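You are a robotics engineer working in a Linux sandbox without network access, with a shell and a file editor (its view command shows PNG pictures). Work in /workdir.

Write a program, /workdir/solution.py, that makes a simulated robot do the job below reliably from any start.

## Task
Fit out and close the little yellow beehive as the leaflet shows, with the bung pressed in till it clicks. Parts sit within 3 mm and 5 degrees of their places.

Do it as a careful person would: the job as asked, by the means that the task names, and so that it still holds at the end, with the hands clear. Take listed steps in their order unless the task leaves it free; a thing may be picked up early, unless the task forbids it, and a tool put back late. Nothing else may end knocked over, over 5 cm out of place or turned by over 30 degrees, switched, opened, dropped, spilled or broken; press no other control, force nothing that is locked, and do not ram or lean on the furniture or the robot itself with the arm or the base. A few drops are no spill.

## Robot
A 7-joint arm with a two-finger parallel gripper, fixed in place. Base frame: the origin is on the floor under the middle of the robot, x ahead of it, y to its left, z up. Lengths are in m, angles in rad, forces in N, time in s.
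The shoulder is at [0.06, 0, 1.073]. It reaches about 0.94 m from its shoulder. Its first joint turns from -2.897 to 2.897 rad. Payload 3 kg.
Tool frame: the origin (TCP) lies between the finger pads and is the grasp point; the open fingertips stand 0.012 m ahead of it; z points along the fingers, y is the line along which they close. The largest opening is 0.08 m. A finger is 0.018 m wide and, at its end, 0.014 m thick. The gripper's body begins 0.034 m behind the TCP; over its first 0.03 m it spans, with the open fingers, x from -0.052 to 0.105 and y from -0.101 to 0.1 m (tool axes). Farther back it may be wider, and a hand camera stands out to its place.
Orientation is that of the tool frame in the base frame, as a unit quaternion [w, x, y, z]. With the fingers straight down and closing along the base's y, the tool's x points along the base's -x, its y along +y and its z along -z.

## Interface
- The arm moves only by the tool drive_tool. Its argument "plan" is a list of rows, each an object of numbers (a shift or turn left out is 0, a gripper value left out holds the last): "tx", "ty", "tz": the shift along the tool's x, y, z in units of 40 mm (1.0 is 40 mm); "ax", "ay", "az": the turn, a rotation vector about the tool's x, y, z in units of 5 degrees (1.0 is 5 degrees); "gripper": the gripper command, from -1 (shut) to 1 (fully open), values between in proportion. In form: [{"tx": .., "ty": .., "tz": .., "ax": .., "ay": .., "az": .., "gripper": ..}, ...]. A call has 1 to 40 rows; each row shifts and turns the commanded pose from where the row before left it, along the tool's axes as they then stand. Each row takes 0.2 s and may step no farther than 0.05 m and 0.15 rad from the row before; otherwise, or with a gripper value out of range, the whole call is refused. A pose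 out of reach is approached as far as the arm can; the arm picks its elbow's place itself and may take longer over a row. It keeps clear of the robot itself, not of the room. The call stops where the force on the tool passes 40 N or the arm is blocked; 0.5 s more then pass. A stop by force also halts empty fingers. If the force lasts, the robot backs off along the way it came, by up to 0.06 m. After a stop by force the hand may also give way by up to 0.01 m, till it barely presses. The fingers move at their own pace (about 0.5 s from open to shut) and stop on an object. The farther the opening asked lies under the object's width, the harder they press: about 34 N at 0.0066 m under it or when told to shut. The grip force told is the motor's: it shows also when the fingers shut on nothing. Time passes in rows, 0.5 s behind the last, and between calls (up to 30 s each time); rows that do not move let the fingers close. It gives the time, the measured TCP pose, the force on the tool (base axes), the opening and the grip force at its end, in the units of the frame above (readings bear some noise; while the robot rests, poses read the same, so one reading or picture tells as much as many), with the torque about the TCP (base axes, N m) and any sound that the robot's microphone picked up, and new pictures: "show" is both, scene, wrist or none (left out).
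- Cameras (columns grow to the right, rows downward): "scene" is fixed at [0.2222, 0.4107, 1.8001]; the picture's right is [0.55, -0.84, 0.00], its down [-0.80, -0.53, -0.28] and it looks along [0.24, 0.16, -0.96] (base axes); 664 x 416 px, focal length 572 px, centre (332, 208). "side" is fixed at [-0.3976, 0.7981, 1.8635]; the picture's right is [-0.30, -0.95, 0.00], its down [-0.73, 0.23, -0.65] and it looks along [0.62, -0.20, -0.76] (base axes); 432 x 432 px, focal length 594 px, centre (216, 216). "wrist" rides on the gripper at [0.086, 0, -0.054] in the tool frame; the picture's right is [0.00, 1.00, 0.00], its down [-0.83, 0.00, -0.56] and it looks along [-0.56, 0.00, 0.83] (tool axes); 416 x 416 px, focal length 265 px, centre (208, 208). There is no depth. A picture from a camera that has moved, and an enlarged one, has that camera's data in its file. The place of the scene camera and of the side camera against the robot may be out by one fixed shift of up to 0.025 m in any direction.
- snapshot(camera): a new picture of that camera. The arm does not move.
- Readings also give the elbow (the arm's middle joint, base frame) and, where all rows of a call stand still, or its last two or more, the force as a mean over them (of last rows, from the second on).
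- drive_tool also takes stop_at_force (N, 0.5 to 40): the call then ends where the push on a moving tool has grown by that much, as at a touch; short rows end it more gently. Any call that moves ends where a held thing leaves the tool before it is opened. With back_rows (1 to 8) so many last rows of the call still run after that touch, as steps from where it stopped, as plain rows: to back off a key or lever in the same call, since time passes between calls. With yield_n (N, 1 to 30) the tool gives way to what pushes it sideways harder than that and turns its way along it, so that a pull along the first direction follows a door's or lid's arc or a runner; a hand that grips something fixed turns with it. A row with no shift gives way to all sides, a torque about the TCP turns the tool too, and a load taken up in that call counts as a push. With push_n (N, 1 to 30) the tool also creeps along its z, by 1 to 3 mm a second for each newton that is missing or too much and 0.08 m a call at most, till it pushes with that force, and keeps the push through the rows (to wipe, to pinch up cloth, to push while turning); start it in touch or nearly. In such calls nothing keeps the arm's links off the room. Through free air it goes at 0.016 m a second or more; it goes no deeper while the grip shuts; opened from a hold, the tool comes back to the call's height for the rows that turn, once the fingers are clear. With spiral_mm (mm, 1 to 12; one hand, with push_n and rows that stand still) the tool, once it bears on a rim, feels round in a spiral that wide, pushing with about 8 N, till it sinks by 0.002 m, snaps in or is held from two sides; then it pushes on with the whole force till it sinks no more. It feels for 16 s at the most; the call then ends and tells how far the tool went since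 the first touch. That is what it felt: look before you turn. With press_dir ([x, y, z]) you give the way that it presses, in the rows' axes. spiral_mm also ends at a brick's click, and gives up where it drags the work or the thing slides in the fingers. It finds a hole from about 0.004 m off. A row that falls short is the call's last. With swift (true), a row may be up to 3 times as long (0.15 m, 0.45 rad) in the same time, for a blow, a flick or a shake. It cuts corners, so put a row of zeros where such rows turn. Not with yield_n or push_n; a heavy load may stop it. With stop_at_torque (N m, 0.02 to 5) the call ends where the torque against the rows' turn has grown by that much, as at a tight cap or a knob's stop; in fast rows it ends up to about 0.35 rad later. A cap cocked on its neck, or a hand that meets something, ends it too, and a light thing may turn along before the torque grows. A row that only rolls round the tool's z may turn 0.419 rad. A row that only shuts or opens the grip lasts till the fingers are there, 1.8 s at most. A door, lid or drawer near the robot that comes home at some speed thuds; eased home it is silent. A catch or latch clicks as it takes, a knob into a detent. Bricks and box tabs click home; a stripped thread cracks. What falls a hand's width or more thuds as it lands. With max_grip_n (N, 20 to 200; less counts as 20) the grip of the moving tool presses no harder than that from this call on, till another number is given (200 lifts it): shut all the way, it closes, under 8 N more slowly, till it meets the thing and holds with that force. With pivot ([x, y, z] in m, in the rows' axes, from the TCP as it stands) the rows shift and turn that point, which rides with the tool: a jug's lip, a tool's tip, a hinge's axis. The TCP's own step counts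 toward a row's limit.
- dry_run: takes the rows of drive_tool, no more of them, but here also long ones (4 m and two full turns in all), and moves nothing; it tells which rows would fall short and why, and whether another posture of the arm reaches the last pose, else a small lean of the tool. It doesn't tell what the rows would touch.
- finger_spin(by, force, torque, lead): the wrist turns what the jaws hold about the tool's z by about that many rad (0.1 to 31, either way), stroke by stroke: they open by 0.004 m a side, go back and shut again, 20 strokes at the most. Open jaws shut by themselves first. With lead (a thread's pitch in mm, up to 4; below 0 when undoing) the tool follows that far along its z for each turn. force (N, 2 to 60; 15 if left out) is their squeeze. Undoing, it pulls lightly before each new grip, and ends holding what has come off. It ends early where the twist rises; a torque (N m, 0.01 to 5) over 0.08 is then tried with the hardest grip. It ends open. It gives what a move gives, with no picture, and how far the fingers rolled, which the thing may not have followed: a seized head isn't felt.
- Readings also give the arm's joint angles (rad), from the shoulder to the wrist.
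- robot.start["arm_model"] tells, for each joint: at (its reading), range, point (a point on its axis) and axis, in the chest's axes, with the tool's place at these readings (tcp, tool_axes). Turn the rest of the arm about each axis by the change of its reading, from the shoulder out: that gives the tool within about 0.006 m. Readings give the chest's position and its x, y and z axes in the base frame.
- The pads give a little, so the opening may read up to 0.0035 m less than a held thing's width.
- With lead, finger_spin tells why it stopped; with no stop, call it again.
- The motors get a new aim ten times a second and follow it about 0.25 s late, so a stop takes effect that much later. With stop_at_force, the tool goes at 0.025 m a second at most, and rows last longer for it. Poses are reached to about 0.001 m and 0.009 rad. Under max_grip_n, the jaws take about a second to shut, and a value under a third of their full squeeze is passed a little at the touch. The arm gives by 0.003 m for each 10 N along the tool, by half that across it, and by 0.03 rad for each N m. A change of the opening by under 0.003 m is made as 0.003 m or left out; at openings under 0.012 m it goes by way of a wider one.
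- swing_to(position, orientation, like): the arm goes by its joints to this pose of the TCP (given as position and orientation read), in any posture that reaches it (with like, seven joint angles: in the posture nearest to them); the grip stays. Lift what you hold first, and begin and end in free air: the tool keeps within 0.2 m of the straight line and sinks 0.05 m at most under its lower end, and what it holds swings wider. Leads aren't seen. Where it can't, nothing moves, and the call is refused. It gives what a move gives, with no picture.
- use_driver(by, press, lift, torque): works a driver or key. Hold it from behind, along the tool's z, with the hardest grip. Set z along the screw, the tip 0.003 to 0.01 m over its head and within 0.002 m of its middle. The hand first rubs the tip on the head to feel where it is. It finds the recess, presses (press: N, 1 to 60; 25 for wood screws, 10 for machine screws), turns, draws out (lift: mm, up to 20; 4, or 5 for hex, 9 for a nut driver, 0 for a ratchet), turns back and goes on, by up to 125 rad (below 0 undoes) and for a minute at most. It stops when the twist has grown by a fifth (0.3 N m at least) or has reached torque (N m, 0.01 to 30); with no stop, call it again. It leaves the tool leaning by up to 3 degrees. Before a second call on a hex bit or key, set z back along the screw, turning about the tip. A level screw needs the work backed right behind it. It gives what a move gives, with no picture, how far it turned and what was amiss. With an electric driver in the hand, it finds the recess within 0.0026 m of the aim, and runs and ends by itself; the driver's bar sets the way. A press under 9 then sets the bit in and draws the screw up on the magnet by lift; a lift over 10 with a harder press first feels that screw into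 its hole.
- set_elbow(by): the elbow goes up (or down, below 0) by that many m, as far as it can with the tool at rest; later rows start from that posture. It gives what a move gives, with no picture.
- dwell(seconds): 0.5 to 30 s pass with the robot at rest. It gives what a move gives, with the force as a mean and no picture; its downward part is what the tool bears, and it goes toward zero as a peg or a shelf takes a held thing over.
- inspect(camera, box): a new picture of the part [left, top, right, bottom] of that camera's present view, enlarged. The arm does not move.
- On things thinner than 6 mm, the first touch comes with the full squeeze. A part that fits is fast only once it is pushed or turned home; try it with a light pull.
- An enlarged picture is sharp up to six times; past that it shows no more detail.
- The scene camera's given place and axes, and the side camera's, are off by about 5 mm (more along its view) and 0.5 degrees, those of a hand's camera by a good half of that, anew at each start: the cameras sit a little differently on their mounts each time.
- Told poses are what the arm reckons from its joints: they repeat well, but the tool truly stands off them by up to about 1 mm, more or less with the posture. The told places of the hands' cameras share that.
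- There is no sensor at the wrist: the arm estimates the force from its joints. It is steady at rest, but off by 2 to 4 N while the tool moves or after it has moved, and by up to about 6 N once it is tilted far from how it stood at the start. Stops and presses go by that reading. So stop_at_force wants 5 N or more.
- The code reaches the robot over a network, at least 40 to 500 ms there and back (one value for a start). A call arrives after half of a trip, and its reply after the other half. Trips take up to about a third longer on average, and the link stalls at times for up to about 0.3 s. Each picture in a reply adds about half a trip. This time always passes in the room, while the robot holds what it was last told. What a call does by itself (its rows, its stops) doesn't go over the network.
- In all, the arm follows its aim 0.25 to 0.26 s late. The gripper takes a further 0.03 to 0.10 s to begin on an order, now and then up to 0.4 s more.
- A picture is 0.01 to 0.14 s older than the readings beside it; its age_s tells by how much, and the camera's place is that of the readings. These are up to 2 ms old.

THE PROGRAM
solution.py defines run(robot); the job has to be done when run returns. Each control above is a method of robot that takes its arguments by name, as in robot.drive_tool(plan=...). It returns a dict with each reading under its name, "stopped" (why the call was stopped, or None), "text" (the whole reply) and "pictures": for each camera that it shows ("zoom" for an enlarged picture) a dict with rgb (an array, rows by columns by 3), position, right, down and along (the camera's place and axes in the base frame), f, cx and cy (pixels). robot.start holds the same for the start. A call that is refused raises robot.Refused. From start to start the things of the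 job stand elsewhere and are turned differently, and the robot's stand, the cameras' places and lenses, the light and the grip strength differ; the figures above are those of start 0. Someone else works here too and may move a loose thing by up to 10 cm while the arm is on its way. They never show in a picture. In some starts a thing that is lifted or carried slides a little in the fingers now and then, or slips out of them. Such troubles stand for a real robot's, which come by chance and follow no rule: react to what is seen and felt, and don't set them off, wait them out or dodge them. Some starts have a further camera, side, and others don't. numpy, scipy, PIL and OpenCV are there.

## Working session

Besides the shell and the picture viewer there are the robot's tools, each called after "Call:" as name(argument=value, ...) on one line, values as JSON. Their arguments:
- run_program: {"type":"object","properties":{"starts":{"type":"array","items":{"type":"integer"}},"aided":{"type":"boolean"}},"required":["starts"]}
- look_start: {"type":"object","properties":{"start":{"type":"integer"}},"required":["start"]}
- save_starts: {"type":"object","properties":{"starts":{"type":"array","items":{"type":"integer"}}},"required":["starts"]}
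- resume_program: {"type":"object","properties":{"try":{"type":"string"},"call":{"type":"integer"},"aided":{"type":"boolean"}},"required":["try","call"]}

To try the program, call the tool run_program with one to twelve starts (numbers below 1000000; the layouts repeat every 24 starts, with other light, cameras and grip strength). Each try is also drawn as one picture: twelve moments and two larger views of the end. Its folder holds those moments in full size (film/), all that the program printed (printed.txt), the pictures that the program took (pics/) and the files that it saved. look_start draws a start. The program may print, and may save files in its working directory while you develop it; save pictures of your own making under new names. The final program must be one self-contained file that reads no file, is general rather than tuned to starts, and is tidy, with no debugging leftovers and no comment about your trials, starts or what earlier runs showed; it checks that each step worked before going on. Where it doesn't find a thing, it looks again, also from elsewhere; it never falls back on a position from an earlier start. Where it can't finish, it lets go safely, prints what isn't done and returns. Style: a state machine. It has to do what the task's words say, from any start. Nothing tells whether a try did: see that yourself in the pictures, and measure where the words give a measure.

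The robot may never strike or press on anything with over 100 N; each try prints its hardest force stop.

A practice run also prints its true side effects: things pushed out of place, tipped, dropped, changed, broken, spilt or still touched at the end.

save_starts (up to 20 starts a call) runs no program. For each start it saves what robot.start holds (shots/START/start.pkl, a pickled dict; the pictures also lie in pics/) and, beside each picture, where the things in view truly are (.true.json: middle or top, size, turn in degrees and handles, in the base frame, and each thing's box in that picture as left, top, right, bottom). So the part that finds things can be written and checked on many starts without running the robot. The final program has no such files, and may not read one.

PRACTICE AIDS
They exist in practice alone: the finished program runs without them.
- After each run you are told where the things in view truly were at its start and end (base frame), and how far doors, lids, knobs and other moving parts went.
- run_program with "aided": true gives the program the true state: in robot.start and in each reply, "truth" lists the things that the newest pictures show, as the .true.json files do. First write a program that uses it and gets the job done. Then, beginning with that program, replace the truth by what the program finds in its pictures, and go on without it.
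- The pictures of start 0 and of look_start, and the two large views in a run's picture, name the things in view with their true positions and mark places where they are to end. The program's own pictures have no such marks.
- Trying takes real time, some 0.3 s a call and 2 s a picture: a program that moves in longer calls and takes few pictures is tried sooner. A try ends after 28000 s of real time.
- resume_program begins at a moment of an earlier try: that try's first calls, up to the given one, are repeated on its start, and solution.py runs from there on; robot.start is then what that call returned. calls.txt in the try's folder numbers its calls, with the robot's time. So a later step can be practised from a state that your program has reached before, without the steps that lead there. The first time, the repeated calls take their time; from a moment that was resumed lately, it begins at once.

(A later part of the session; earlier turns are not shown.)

View /tmp/a.png

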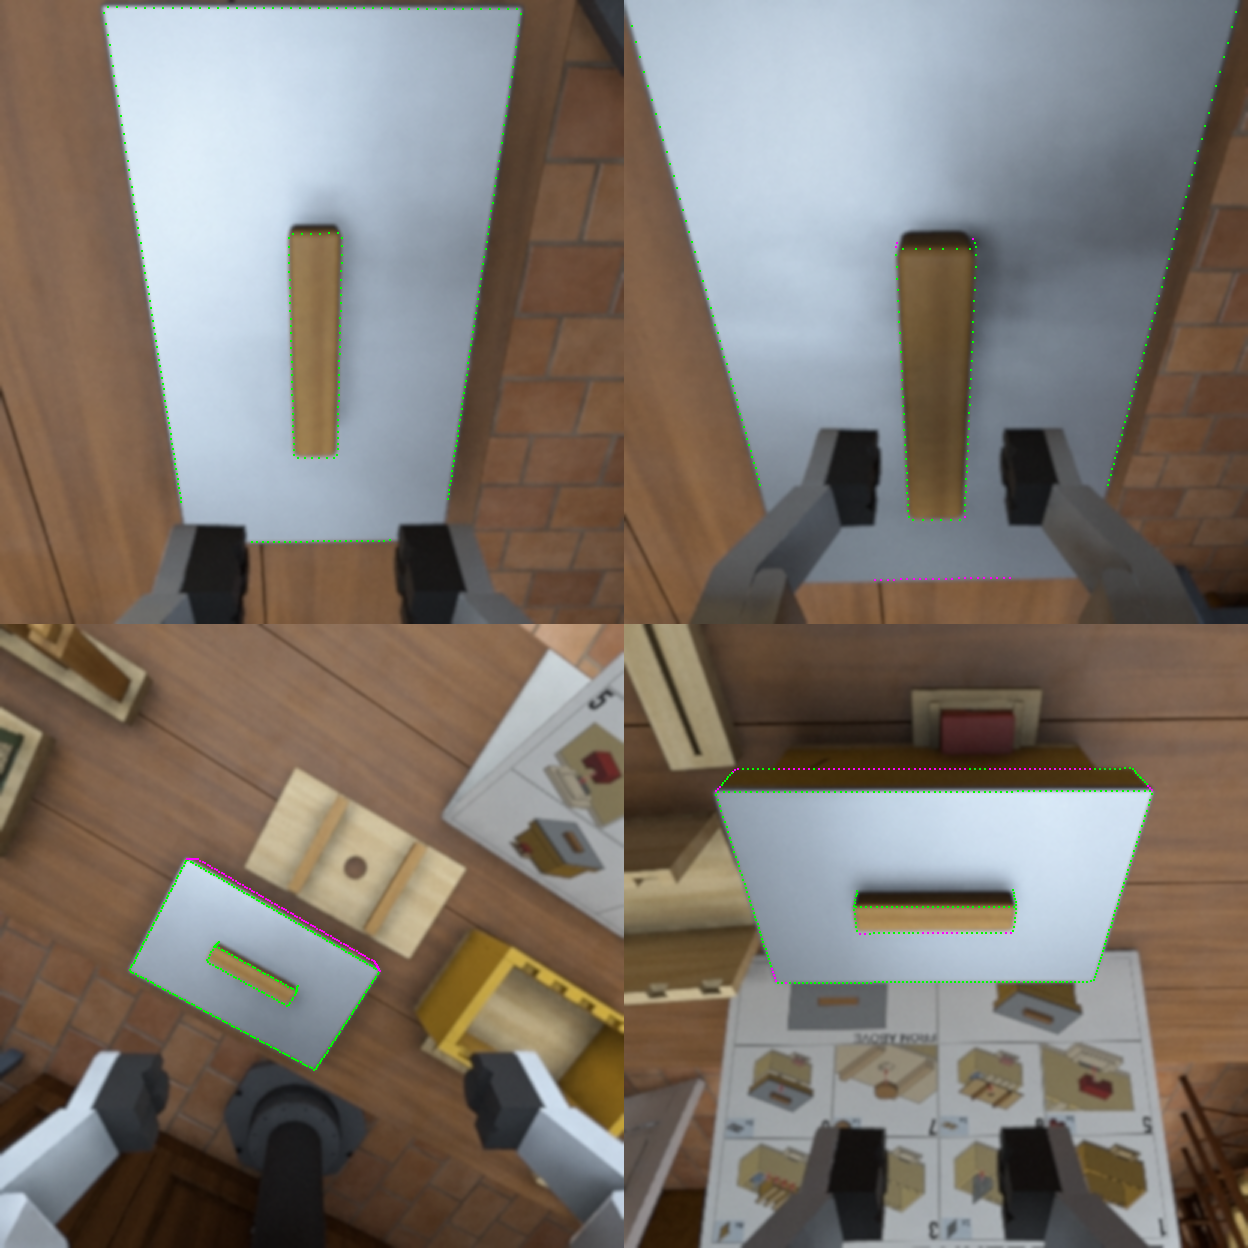

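```bash
cd /workdir && ls src dev runs | head -80 && wc -l src/* && cat dev/build.sh && cat src/00_header* src/10_geometry* src/20_shapes*
```

```text
dev:
base.py
build.sh
cal.pkl
data.py
dimfit.py
dims.py
e1.py
e2.py
e3.py
e4.py
e5.py
e6.py
hook.py
lg
load.py
mont.py
rec.py
t_cal.py
t_find.py
t_plan.py
t_why.py
tools.py
truths.py
v.py

runs:
002_start0
003_start0
004_start0
005_start0
007_start0
008_start0
008_start4
009_start11
009_start2
009_start25
009_start27
009_start30
009_start32
009_start34
009_start5
009_start7
009_start9
010_start4
011_start0
012_start0
013_start0
014_start0
015_start0

src:
00_header.py
10_geometry.py
20_shapes.py
30_vision.py
40_arm.py
50_bench.py
60_steps.py
70_machine.py
   13 src/00_header.py
  106 src/10_geometry.py
  115 src/20_shapes.py
  291 src/30_vision.py
  197 src/40_arm.py
  175 src/50_bench.py
  150 src/60_steps.py
  313 src/70_machine.py
 1360 total
#!/bin/bash
# build.sh [extra files] : dev build with recorder;  build.sh final : clean build
cd /workdir
if [ "$1" = final ]; then cat src/*.py > solution.py; else cat src/*.py "$@" dev/hook.py > solution.py; fi
python -m py_compile solution.py && rm -rf __pycache__ && wc -l solution.py
"""Fit out and close the little yellow beehive."""

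import itertools
from collections import Counter
from dataclasses import dataclass
from enum import Enum

import cv2
import numpy as np
from scipy import fft, ndimage
from scipy.optimize import least_squares
from scipy.spatial.transform import Rotation

MM = 1e-3
DEG = np.pi / 180


# ----------------------------------------------------------------------------
# Poses (4 x 4 matrices) and boxes ([low corner, high corner])
# ----------------------------------------------------------------------------

def pose(rotation=None, position=(0, 0, 0)):
    T = np.eye(4)
    if rotation is not None:
        T[:3, :3] = rotation
    T[:3, 3] = position
    return T


def shift(x=0.0, y=0.0, z=0.0):
    return pose(None, (x, y, z))


def turn(x=0.0, y=0.0, z=0.0):
    return pose(Rotation.from_rotvec([x, y, z]).as_matrix())


def upright(position, yaw):
    return shift(*position) @ turn(z=yaw)


def inverse(T):
    return np.linalg.inv(T)


def apply(T, points):
    return np.asarray(points) @ T[:3, :3].T + T[:3, 3]


def yaw_of(T):
    return np.arctan2(T[1, 0], T[0, 0])


def lean_of(T):
    return np.arccos(np.clip(T[2, 2], -1, 1))


def rotvec(R):
    return Rotation.from_matrix(R).as_rotvec()


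def wrap(angle, period=2 * np.pi):
    return (angle + period / 2) % period - period / 2


def nudged(T, axes, change):
    """T after a shift and a turn (six numbers) along and about the frame `axes`."""
    return axes @ shift(*change[:3]) @ turn(*change[3:]) @ inverse(axes) @ T


def offset(T, reference):
    """Shift and turn (six numbers) of T in the frame `reference`."""
    relative = inverse(reference) @ T
    return np.r_[relative[:3, 3], rotvec(relative[:3, :3])]


def between(A, B, share):
    """The pose that share of the way from A to B."""
    rotation = turn(*share * rotvec(A[:3, :3].T @ B[:3, :3]))[:3, :3]
    return pose(A[:3, :3] @ rotation, A[:3, 3] + share * (B[:3, 3] - A[:3, 3]))


def boxes_mm(*spans):
    """Boxes from rows of (x0, x1, y0, y1, z0, z1) in mm."""
    spans = np.sort(np.array(spans, float).reshape(-1, 3, 2), axis=2)
    return spans.transpose(0, 2, 1) * MM


def hidden(points, eye, boxes):
    """Which points have one of the boxes between them and the eye."""
    ray = eye - points
    ray = np.where(np.abs(ray) < 1e-9, 1e-9, ray)[:, None]
    low = (boxes[None, :, 0] + 2e-5 - points[:, None]) / ray
    high = (boxes[None, :, 1] - 2e-5 - points[:, None]) / ray
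    enter, leave = np.minimum(low, high).max(2), np.maximum(low, high).min(2)
    return ((enter < leave) & (leave > 0) & (enter < 1)).any(1)


def gap(pose_a, boxes_a, pose_b, boxes_b):
    """Least distance between two sets of boxes by separating axes (below 0: they overlap)."""
    A, B = pose_a[:3, :3].T, pose_b[:3, :3].T
    axes = np.vstack([A, B, np.cross(A[:, None], B[None]).reshape(9, 3)])
    length = np.linalg.norm(axes, axis=1)
    axes = axes[length > 1e-3] / length[length > 1e-3, None]
    middle_a = apply(pose_a, boxes_a.mean(1)) @ axes.T
    middle_b = apply(pose_b, boxes_b.mean(1)) @ axes.T
    half_a = (boxes_a[:, 1] - boxes_a[:, 0]) / 2 @ np.abs(A @ axes.T)
    half_b = (boxes_b[:, 1] - boxes_b[:, 0]) / 2 @ np.abs(B @ axes.T)
    apart = np.abs(middle_a[:, None] - middle_b[None]) - half_a[:, None] - half_b[None]
    return apart.max(2).min()


def distance(points, T, boxes):
    """Distance of each point from a set of boxes."""
    local = apply(inverse(T), points)[:, None]
    outside = np.maximum(np.maximum(boxes[None, :, 0] - local, local - boxes[None, :, 1]), 0)
    return np.linalg.norm(outside, axis=2).min(1)


# ----------------------------------------------------------------------------
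# The kit. Each shape has its origin under its middle, z up; measures are in mm.
# ----------------------------------------------------------------------------

class Shape:
    """A body made of boxes, with points along its edges and the coloured face it is found by.

    rings: round edges as (radius, height). face: a level face as (colour, height, outline),
    the outline being a radius or a list of (x0, x1, y0, y1). hull: its boxes for collisions.
    blind: boxes that hide edges and have none. symmetry: how often it looks alike in a full turn.
    """

    def __init__(self, spans, face=None, rings=(), hull=None, blind=(), step=3.0, least=1, symmetry=2):
        self.boxes = boxes_mm(*spans, *blind)
        self.hull = self.boxes if hull is None else boxes_mm(*hull)
        self.face, self.symmetry = face, symmetry
        self.low, self.high = self.hull[:, 0].min(0), self.hull[:, 1].max(0)
        self.middle = (self.low + self.high) / 2
        self.radius = np.linalg.norm(self.high - self.low) / 2
        edges = list(self._box_edges(boxes_mm(*spans), step * MM, least))
        for radius, height in rings:
            angle = np.arange(0, 2 * np.pi, step / 2 / radius)
            c, s, zero = np.cos(angle), np.sin(angle), np.zeros_like(angle)
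            edges.append((np.c_[radius * c, radius * s, zero + height] * MM, np.c_[-s, c, zero],
                          np.full(len(angle), height == max(h for _, h in rings))))
        self.points, self.tangents, self.on_top = (np.concatenate(part) for part in zip(*edges))

    def corners(self, T, margin=0.0):
        return apply(T, list(itertools.product(*zip(self.low - margin, self.high + margin))))

    def alike(self, T):
        """The poses in which it looks as it does at T."""
        return [T @ turn(z=2 * np.pi * k / self.symmetry) for k in range(self.symmetry)]

    def _box_edges(self, boxes, step, least):
        """Points, directions and a 'bounds a top face' mark for the outer edges of the boxes."""
        unit = np.eye(3)
        for box, along, i, j in itertools.product(boxes, range(3), (0, 1), (0, 1)):
            u, v = (along + 1) % 3, (along + 2) % 3
            count = max(least, int((box[1, along] - box[0, along]) / step))
            share = np.outer((np.arange(count) + 0.5) / count, unit[along]) + i * unit[u] + j * unit[v]
            points = box[0] + share * (box[1] - box[0])
            filled = 0
            for du, dv in itertools.product((-5e-5, 5e-5), repeat=2):
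                probe = (points + du * unit[u] + dv * unit[v])[:, None]
                filled += ((probe > self.boxes[:, 0]) & (probe < self.boxes[:, 1])).all(2).any(1)
            keep = filled == 1
            yield points[keep], np.tile(unit[along], (keep.sum(), 1)), share[keep, 2] == 1


NOTCH_X = (22, -12, -46, -80)       # frame notches along the hive
SLOT_X = 46                         # excluder slot
CRADLE = (-30, -73)                 # the entrance block's place on the landing board
RACK_X = (-70.5, -23.5, 23.5, 70.5)  # frame notches along the frame holder


def notched_walls(half_length, floor, notches, half_width):
    """The two long walls of the hive or the frame holder, with notches for the frames' lugs."""
    cuts = sorted(x + side * half_width for x in notches for side in (-1, 1))
    ends = [-half_length] + cuts + [half_length]
    spans = []
    for s in (-1, 1):
        spans.append((-half_length, half_length, s * 56, s * 60, floor, 100))
        for k, (a, b) in enumerate(zip(ends, ends[1:])):
            spans.append((a, b, s * 48.2, s * 56, floor, 91 if k % 2 else 100))
    return spans


def hive_shape():
    walls = notched_walls(109, 10, NOTCH_X, 8.8)
    spans = [span for span in walls if not (span[0] > 0 and span[1] == 109)]
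    x = CRADLE[0]
    for s in (-1, 1):
        spans += [(NOTCH_X[0] + 8.8, SLOT_X - 3.2, s * 48.2, s * 56, 10, 100),
                  (SLOT_X - 3.2, SLOT_X + 3.2, s * 52, s * 56, 10, 100),
                  (SLOT_X + 3.2, 109, s * 48.2, s * 56, 10, 100),
                  (s * 97.3, s * 109, -48.2, 48.2, 10, 100),
                  (x + s * 26.2, x + s * 32.4, -89.6, -60, 10, 16)]
    spans += [(-109, 109, -60, 60, 0, 10), (x - 45, x + 45, -96, -60, 0, 10),
              (x - 26.2, x + 26.2, -89.6, -86, 10, 13)]
    rim = [(-109, 109, 48, 60), (-109, 109, -60, -48), (-109, -97, -60, 60), (97, 109, -60, 60)]
    return Shape(spans, ("yellow", 100, rim),
                 hull=[(*wall, 0, 100) for wall in rim] + [(x - 45, x + 45, -96, -60, 0, 16)], symmetry=1)


def rack_shape(filled):
    """The frame holder with the top bars of the frames that hang at these places."""
    walls = [(-90, 90, 48, 60), (-90, 90, -60, -48)]
    bars = [(x - 8, x + 8, -55, 55) for x in filled]
    spans = notched_walls(90, 8, [x for x in RACK_X if x not in filled], 8.8) + [(-90, 90, -60, 60, 0, 8)]
    return Shape(spans + [(*bar, 91, 99) for bar in bars], ("pale", 100, walls + bars),
                 hull=[(*wall, 0, 100) for wall in walls], blind=[(x - 4, x + 4, -44, 44, 15, 92) for x in filled])


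HIVE = hive_shape()
STAND = Shape([(-24, 24, -60, 60, 0, 22)], ("white", 93, [(-2, 2, -51, 51)]), hull=[(-24, 24, -60, 60, 0, 22)],
              blind=[(-6, 6, -52, 52, 22, 93)])
EXCLUDER = Shape([(-2, 2, -51, 51, 0, 88)], ("white", 88, [(-2, 2, -51, 51)]), step=5.0, least=14)
FEEDER = Shape([(-20.4, 20.4, -45, 45, 0, 3), (-20.4, -18.4, -45, 45, 3, 66.3), (18.4, 20.4, -45, 45, 3, 66.3),
                (-18.4, 18.4, -45, -43, 3, 66.3), (-18.4, 18.4, 43, 45, 3, 66.3), (-17.4, 17.4, -5.8, 5.8, 3, 88)],
               ("blue", 55, [(-21, 21, -45, 45)]), hull=[(-21, 21, -45.5, 45.5, 0, 67), (-18, 18, -6, 6, 67, 88)])
FRAME = Shape([(-8, 8, -55, 55, 76, 84), (-4, 4, -44, 44, 0, 76)], ("pale", 84, [(-8, 8, -55, 55)]), step=3.0, least=14)
BLOCK = Shape([(-25, -7, -12, 12, 0, 22), (7, 25, -12, 12, 0, 22), (-7, 7, -12, 12, 8, 22)],
              ("red", 18, [(-25, 25, -12, 12)]), hull=[(-25, 25, -12, 12, 0, 22)], step=1.5)
BOARD = Shape([(-109, 109, -60, 60, 0, 6), (-56, -42, -56, 56, 6, 20), (42, 56, -56, 56, 6, 20)],
              ("pale", 6, [(-109, 109, -60, 60)]), rings=[(13.4, 6.05)])
BUNG = Shape([], ("tan", 17, 18.5), rings=[(18.4, 17.5), (18.5, 6)], hull=[(-18.5, 18.5, -9, 9, 0, 17.5), (-9, 9, -18.5, 18.5, 0, 17.5)],
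             blind=[(-17, 17, -7, 7, 6, 17.4), (-7, 7, -17, 17, 6, 17.4), (-13, 13, -13, 13, 6, 17.4)], symmetry=24)
ROOF = Shape([(-120.5, 120.5, -71.5, 71.5, 0, 35), (-49.7, 49.7, -9.8, 9.8, 35, 56)],
             ("white", 35, [(-120.5, 120.5, -71.5, 71.5)]))
TABLE = Shape([(-3000, 3000, -3000, 3000, -100, 0)], step=1000)
LEAFLET = Shape([(-210, 210, 0, 1, 0, 297)], step=6.0, symmetry=1)
LEAFLET_LEAN = turn(x=-27 * DEG)
```

```bash
cd /workdir && cat src/30_vision*
```

```text
# ----------------------------------------------------------------------------
# Seeing: colour finds a thing roughly, its edges give the exact pose
# ----------------------------------------------------------------------------

# For each colour, the mix of red, green and blue in which it stands out from the table.
COLOURS = {"yellow": (0, 1, -1), "pale": (0, 0.6, 0), "tan": (0, 1, 0), "white": (0, 0, 0.5),
           "blue": (-1, 0, 0.8), "red": (1, -1.4, 0)}

# How freely a fit may shift and turn a thing (standard deviations).
MM_DEG = np.array([MM] * 3 + [DEG] * 3)
ON_TABLE = MM_DEG * [5, 5, 0.5, 0.1, 0.1, 5]
ANYWHERE = MM_DEG * [30, 30, 30, 1, 1, 5]

GAMMA = 2.2     # a blurred edge keeps its place only in linear light


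def sample(image, pixels):
    pixels = (pixels - 0.5).astype(np.float32)
    return cv2.remap(image, pixels[..., 0], pixels[..., 1], cv2.INTER_LINEAR, borderMode=cv2.BORDER_REPLICATE)


class View:
    """One picture with its camera. `cover` lists (pose, boxes) of what is known to block the view."""

    def __init__(self, picture, mount=np.eye(4), cover=()):
        axes = np.array([picture["right"], picture["down"], picture["along"]], float).T
        self.told = pose(Rotation.from_matrix(axes).as_matrix(), picture["position"])
        self.camera = self.told @ mount
        self.f = picture["f"]
        self.centre = np.array([picture["cx"], picture["cy"]])
        self.light = cv2.GaussianBlur(np.asarray(picture["rgb"], np.float32) ** GAMMA, (0, 0), 0.8)
        self.image = self.light ** (1 / GAMMA)
        self.size = np.array(self.image.shape[1::-1])
        self.cover = list(cover)
        gx, gy = (cv2.Sobel(self.image, cv2.CV_32F, *order) / 8 for order in ((1, 0), (0, 1)))
        xx, yy, xy = (gx * gx).sum(2), (gy * gy).sum(2), (gx * gy).sum(2)
        slope = np.sqrt(xx + yy)
        self.grain = 1.0 + 1.5 * np.percentile(slope, 40)
        crest = slope > 0.75 * cv2.dilate(slope, np.ones((3, 3)))
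        strength = crest * slope ** 2 / (slope ** 2 + (2 * self.grain) ** 2)
        self.edges = np.dstack([xx - yy, 2 * xy]) * (strength / (slope ** 2 + 1e-6))[..., None]

    @property
    def eye(self):
        return self.camera[:3, 3]

    def project(self, points):
        local = apply(inverse(self.camera), points)
        return self.centre + self.f * local[..., :2] / np.maximum(local[..., 2:], 1e-3)

    def shows(self, points, others=()):
        """Which points lie in the picture with nothing known before them."""
        pixels = self.project(points)
        seen = ((pixels > 4) & (pixels < self.size - 4)).all(1)
        for T, boxes in [*self.cover, *others]:
            if seen.any():
                back = inverse(T)
                seen[seen] = ~hidden(apply(back, points[seen]), apply(back, self.eye), boxes)
        return seen


class Outline:
    """The edges of a shape at a pose as one view should show them."""

    def __init__(self, shape, T, view, others=()):
        points = apply(T, shape.points)
        pixels = view.project(points)
        directions = shape.tangents @ T[:3, :3].T
        along = (view.project(points + MM * directions) - pixels) / MM
        scale = view.f / np.linalg.norm(points - view.eye, axis=1)
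        length = np.linalg.norm(along, axis=1)
        keep = view.shows(points, [(T, shape.boxes), *others]) & (length > 0.3 * scale)
        self.view, self.on_top, self.directions = view, shape.on_top[keep], directions[keep]
        self.points, self.pixels, self.scale = points[keep], pixels[keep], scale[keep]
        self.tangents = along[keep] / length[keep, None]
        self.normals = self.tangents[:, ::-1] * [-1, 1]
        self.share_seen = keep[shape.on_top].mean()

    def telling(self):
        """How much the top edges would move in the picture if the shape stood higher (0 to 1)."""
        moved = ((self.view.project(self.points + [0, 0, MM]) - self.pixels) * self.normals).sum(1) / (MM * self.scale)
        return self.share_seen * np.abs(moved[self.on_top]).mean() if self.on_top.any() else 0.0

    def measure(self, reach):
        """How far (pixels) the picture's edge lies from each point, within `reach` (m), and its weight."""
        width = np.clip(reach * self.scale, 2.0, 30.0)[:, None]
        steps = np.arange(-np.ceil(width.max()) - 1.5, np.ceil(width.max()) + 1.6, 0.5)
        line = self.pixels[:, None] + steps[None, :, None] * self.normals[:, None]
        profile = sum(sample(self.view.light, line + k * self.tangents[:, None]) for k in (-2, 0, 2)) / 3
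        slope, contrast = (np.linalg.norm(p[:, 4:] - p[:, :-4], axis=2) / 2 for p in (profile, profile ** (1 / GAMMA)))
        before, here, after = slope[:, :-2], slope[:, 1:-1], slope[:, 2:]
        contrast, steps = contrast[:, 1:-1], steps[3:-3]
        peaks = (here > before) & (here >= after) & (np.abs(steps) <= width) & (contrast > self.view.grain)
        merit = peaks * np.sqrt(contrast) * np.exp(-(steps / width) ** 2)
        best = np.arange(len(merit)), merit.argmax(1)
        curve = np.minimum(before[best] - 2 * here[best] + after[best], -1e-6)
        miss = steps[best[1]] + np.clip(0.25 * (before[best] - after[best]) / curve, -0.25, 0.25)
        return miss, peaks[best] * np.minimum(contrast[best] / (4 * self.view.grain), 1)

    def equations(self, reach, axes):
        """Weighted linear equations for a small motion of the points in the frame `axes`."""
        miss, weight = self.measure(reach)
        doubt = np.maximum(0.25 * reach * self.scale, 0.5)
        weight = np.sqrt(weight / (1 + (miss / doubt) ** 2) ** 2) / doubt * 0.25
        local = apply(inverse(self.view.camera), self.points)
        inward = -(self.normals * local[:, :2]).sum(1) / local[:, 2]
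        pull = np.c_[self.normals, inward] * (self.view.f / local[:, 2:]) @ self.view.camera[:3, :3].T
        pull = pull @ axes[:3, :3]
        return np.c_[pull, np.cross(apply(inverse(axes), self.points), pull)] * weight[:, None], miss * weight

    def support(self):
        """The share of the top edges that the picture shows where they should be."""
        if self.on_top.sum() < 12:
            return 0.0
        miss, weight = self.measure(0.8 * MM)
        close = np.abs(miss) < np.maximum(0.6 * MM * self.scale, 0.9)
        return float((close * np.minimum(2 * weight, 1))[self.on_top].mean())


def middle_axes(shape, T):
    return T @ shift(*shape.middle)


def fit(shape, T, views, spread, reach=2 * MM, axes=None, others=()):
    """Pull the shape's edges onto the pictures'; `spread` says how freely it moves in `axes`."""
    axes = middle_axes(shape, T) if axes is None else axes
    start, change = T, np.zeros(6)
    for width in np.maximum(reach * np.array([1, 1, 0.7, 0.5, 0.35, 0.25, 0.25]), 0.5 * MM):
        normal, pull = np.diag(1 / spread ** 2), -change / spread ** 2
        for view in views:
            outline = Outline(shape, T, view, others)
            if len(outline.points):
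                rows, miss = outline.equations(width, axes)
                normal, pull = normal + rows.T @ rows, pull + rows.T @ miss
        change = change + np.linalg.solve(normal, pull)
        T = nudged(start, axes, change)
    return T


def support(shape, T, views, others=()):
    """How well the views bear the pose out (0 to 1), each by how much of the shape it shows."""
    outlines = [Outline(shape, T, view, others) for view in views]
    seen = np.array([outline.share_seen for outline in outlines])
    return float(seen @ [outline.support() for outline in outlines] / max(seen.sum(), 0.15))


def scan(shape, T, view, spans, axes=None, others=(), keep=3):
    """The best few poses on a grid round T; `spans` gives (half range, step) for each of six motions, or None."""
    axes = middle_axes(shape, T) if axes is None else axes
    outline = Outline(shape, T, view, others)
    if len(outline.points) < 12:
        return []
    pick = np.unique(np.linspace(0, len(outline.points) - 1, 160).astype(int))
    ranges = [np.arange(-round(s[0] / s[1]), round(s[0] / s[1]) + 1) * s[1] if s else np.zeros(1) for s in spans]
    coarse = max(s[1] for s in spans[:3] if s) * np.median(outline.scale)
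    edges = cv2.GaussianBlur(view.edges, (0, 0), max(0.45 * coarse, 0.7))
    shifts = np.array(list(itertools.product(*ranges[:3])))
    turns = np.array(list(itertools.product(*ranges[3:])))
    ends = [apply(inverse(axes), outline.points[pick] + k * outline.directions[pick]) for k in (0, MM)]
    scores = []
    for angles in turns:
        points, ahead = (apply(axes @ turn(*angles), end) for end in ends)
        along = view.project(ahead) - view.project(points)
        double = 2 * np.arctan2(along[:, 1], along[:, 0])
        pixels = view.project(points[None] + (shifts @ axes[:3, :3].T)[:, None])
        found = sample(edges, pixels) * ((pixels > 0) & (pixels < view.size)).all(2, keepdims=True)
        agree = -(found[..., 0] * np.cos(double) + found[..., 1] * np.sin(double))
        scores.append(np.maximum(agree, 0) @ np.where(outline.on_top[pick], 1.0, 0.5))
    scores = np.array(scores).reshape([len(r) for r in ranges[3:] + ranges[:3]])
    peaks = np.argwhere(scores == ndimage.maximum_filter(scores, 3, mode="nearest"))
    peaks = peaks[np.argsort(-scores[tuple(peaks.T)])[:keep]]
    return [nudged(T, axes, np.array([r[i] for r, i in zip(ranges, np.roll(peak, 3))])) for peak in peaks]


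def track(shape, T, views, spans, spread=ON_TABLE, axes=None, others=()):
    """The best pose near T, and its support: by a scan, then by a finer one round the best of that."""
    view = max(views, key=lambda v: Outline(shape, T, v, others).share_seen * np.sqrt(v.f))
    best = T, 0.0
    for keep in (3, 2):
        reach = max(s[1] for s in spans[:3] if s)
        for guess in scan(shape, best[0], view, spans, axes, others, keep):
            P = fit(shape, guess, views, spread, reach, axes, others)
            best = max(best, (P, support(shape, P, views, others)), key=lambda r: r[1])
        if not 0.3 < best[1] < 0.9:
            break
        spans = [s and (1.5 * s[1], s[1] / 2) for s in spans]
    return best


def spans_for(shape, ranges, step=2 * MM):
    """Search spans from six half ranges in mm and degrees; turns are stepped to suit the shape's size."""
    steps = [step] * 3 + [1.3 * step / shape.radius] * 3
    spans = [(half, size) if half else None for half, size in zip(MM_DEG * ranges, steps)]
    return spans if shape.symmetry <= 2 else spans[:5] + [None]


def face_masks(outline, yaw, cell, half):
    """Weights for the means over a face and over a band round it."""
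    grid = np.arange(-half, half + 1) * cell / MM
    x = grid[:, None] * np.cos(yaw) + grid[None] * np.sin(yaw)
    y = grid[None] * np.cos(yaw) - grid[:, None] * np.sin(yaw)
    if np.isscalar(outline):
        depth = np.hypot(x, y) - outline
    else:
        depth = np.min([np.max([x0 - x, x - x1, y0 - y, y - y1], axis=0) for x0, x1, y0, y1 in outline], axis=0)
    inside = np.clip(0.5 - depth * MM / cell, 0, 1)
    band = (depth > 2) & (depth < 11)
    return np.float32(inside / inside.sum()), np.float32(band / band.sum())


def spot(shape, view, floor, middle, radius, others=(), keep=4):
    """Likely upright poses of the shape on the level `floor` within `radius` of `middle`, with scores."""
    colour, height, outline = shape.face
    cell = (3.5 if shape.radius > 0.08 else 2.5) * MM
    half = int(np.ceil((shape.radius + 12 * MM) / cell))
    count = fft.next_fast_len(2 * (int(radius / cell) + half), real=True)
    line = (np.arange(count) - count // 2) * cell
    x, y = np.meshgrid(middle[0] + line, middle[1] + line, indexing="ij")
    points = np.dstack([x, y, np.full_like(x, floor + height * MM)])
    coarse = points[1::3, 1::3]
    seen = view.shows(coarse.reshape(-1, 3), others).reshape(coarse.shape[:2])
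    seen = cv2.resize(np.float32(seen), (count, count), interpolation=cv2.INTER_NEAREST) > 0
    if not seen.any():
        return []
    tone = sample(np.maximum(view.image @ np.float32(COLOURS[colour]), 0), view.project(points))
    tone = (tone - np.median(tone[seen])) * seen
    plain, squared = fft.rfft2(tone), fft.rfft2(tone ** 2)
    yaws = [0.0] if np.isscalar(outline) else np.arange(0, np.pi, min(10 * DEG, 8 * MM / shape.radius))
    best, best_yaw = np.full(x.shape, -np.inf), np.zeros(x.shape)
    for yaw in yaws:
        inside, band = (fft.rfft2(mask, x.shape).conj() for mask in face_masks(outline, yaw, cell, half))
        a, b, power = (fft.irfft2(s, x.shape) for s in (plain * inside, plain * band, squared * (inside + band) / 2))
        score = (a - b) / 2 / np.sqrt(np.maximum(power - (a + b) ** 2 / 4, 0) + 8 ** 2)
        best_yaw[score > best] = yaw
        best = np.maximum(best, score)
    best, best_yaw = (np.roll(image, (half, half), (0, 1)) for image in (best, best_yaw))
    best[np.hypot(x - middle[0], y - middle[1]) > radius] = 0
    peaks = np.argwhere((best == ndimage.maximum_filter(best, 11)) & (best > 0.25))
    peaks = peaks[np.argsort(-best[tuple(peaks.T)])[:keep]]
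    return [(upright((x[i, j], y[i, j], floor), best_yaw[i, j]), float(best[i, j])) for i, j in peaks]


def spot_leaflet(views, hive):
    """The pose behind the hive where a leaning sheet's outline best parts white from its ground, or None."""
    half_width, _, height = LEAFLET.high
    rim = np.array([(x * half_width, 0, 0, 0, 0, -1) for x in np.linspace(-1, 1, 15)]
                   + [(s * half_width, 0, z * height, s, 0, 0) for s in (-1, 1) for z in np.linspace(0.05, 0.95, 12)])
    places = apply(hive, list(itertools.product(np.arange(-0.2, 0.2, 0.005), np.arange(0.07, 0.35, 0.005), [0])))
    best, best_pose = 12.0, None
    for yaw in np.arange(-16, 17, 2) * DEG:
        R, score = turn(z=yaw_of(hive) + yaw) @ LEAFLET_LEAN, 0
        for view in views:
            tone = view.image @ np.float32([-0.6, 0, 1])
            inner, outer = (view.project(places[:, None] + apply(R, rim[:, :3] + s * 6 * MM * rim[:, 3:]))
                            for s in (-1, 1))
            shown = ((inner > 0) & (inner < view.size) & (outer > 0) & (outer < view.size)).all(2)
            score = score + (shown * np.clip((sample(tone, inner) - sample(tone, outer)) / 25, -1, 1)).sum(1)
        if score.max() > best:
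            best, best_pose = score.max(), shift(*places[score.argmax()]) @ R
    return best_pose


def spot_hive(view, floors, middle, radius):
    """The hive's pose and its support, on a table of unknown height."""
    guesses = [guess for floor in floors for guess in spot(HIVE, view, floor, middle, radius, keep=1)]
    if not guesses:
        return None, 0.0
    T = max(guesses, key=lambda guess: guess[1])[0]
    spans = spans_for(HIVE, (15, 15, 15, 0, 0, 5), 3 * MM)
    return max((track(HIVE, T @ turn(z=flip), [view], spans, ANYWHERE) for flip in (0, np.pi)), key=lambda r: r[1])


def calibrate(sightings):
    """The hive's pose and the hand camera's true seat from (view, hive pose) pairs taken from several sides."""
    rim = shift(z=HIVE.high[2])
    first = upright(apply(sightings[0][1], rim[:3, 3]), yaw_of(sightings[0][1]))
    spread = np.r_[MM_DEG * [20, 20, 20, 0.05, 0.05, 5], MM_DEG * [2.5, 2.5, 2.5, 0.3, 0.3, 0.3]]
    noise = MM_DEG * [0.3, 0.3, 0.4, 0.1, 0.1, 0.05]

    def unpack(x):
        return nudged(first, first, (x * spread)[:6]), nudged(np.eye(4), np.eye(4), (x * spread)[6:])

    def misses(x):
        top, mount = unpack(x)
        return np.concatenate([x] + [offset(view.told @ mount @ inverse(view.camera) @ T @ rim, top) / noise
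                                     for view, T in sightings])

    top, mount = unpack(least_squares(misses, np.zeros(12), loss="soft_l1", f_scale=2).x)
    return top @ inverse(rim), mount
```

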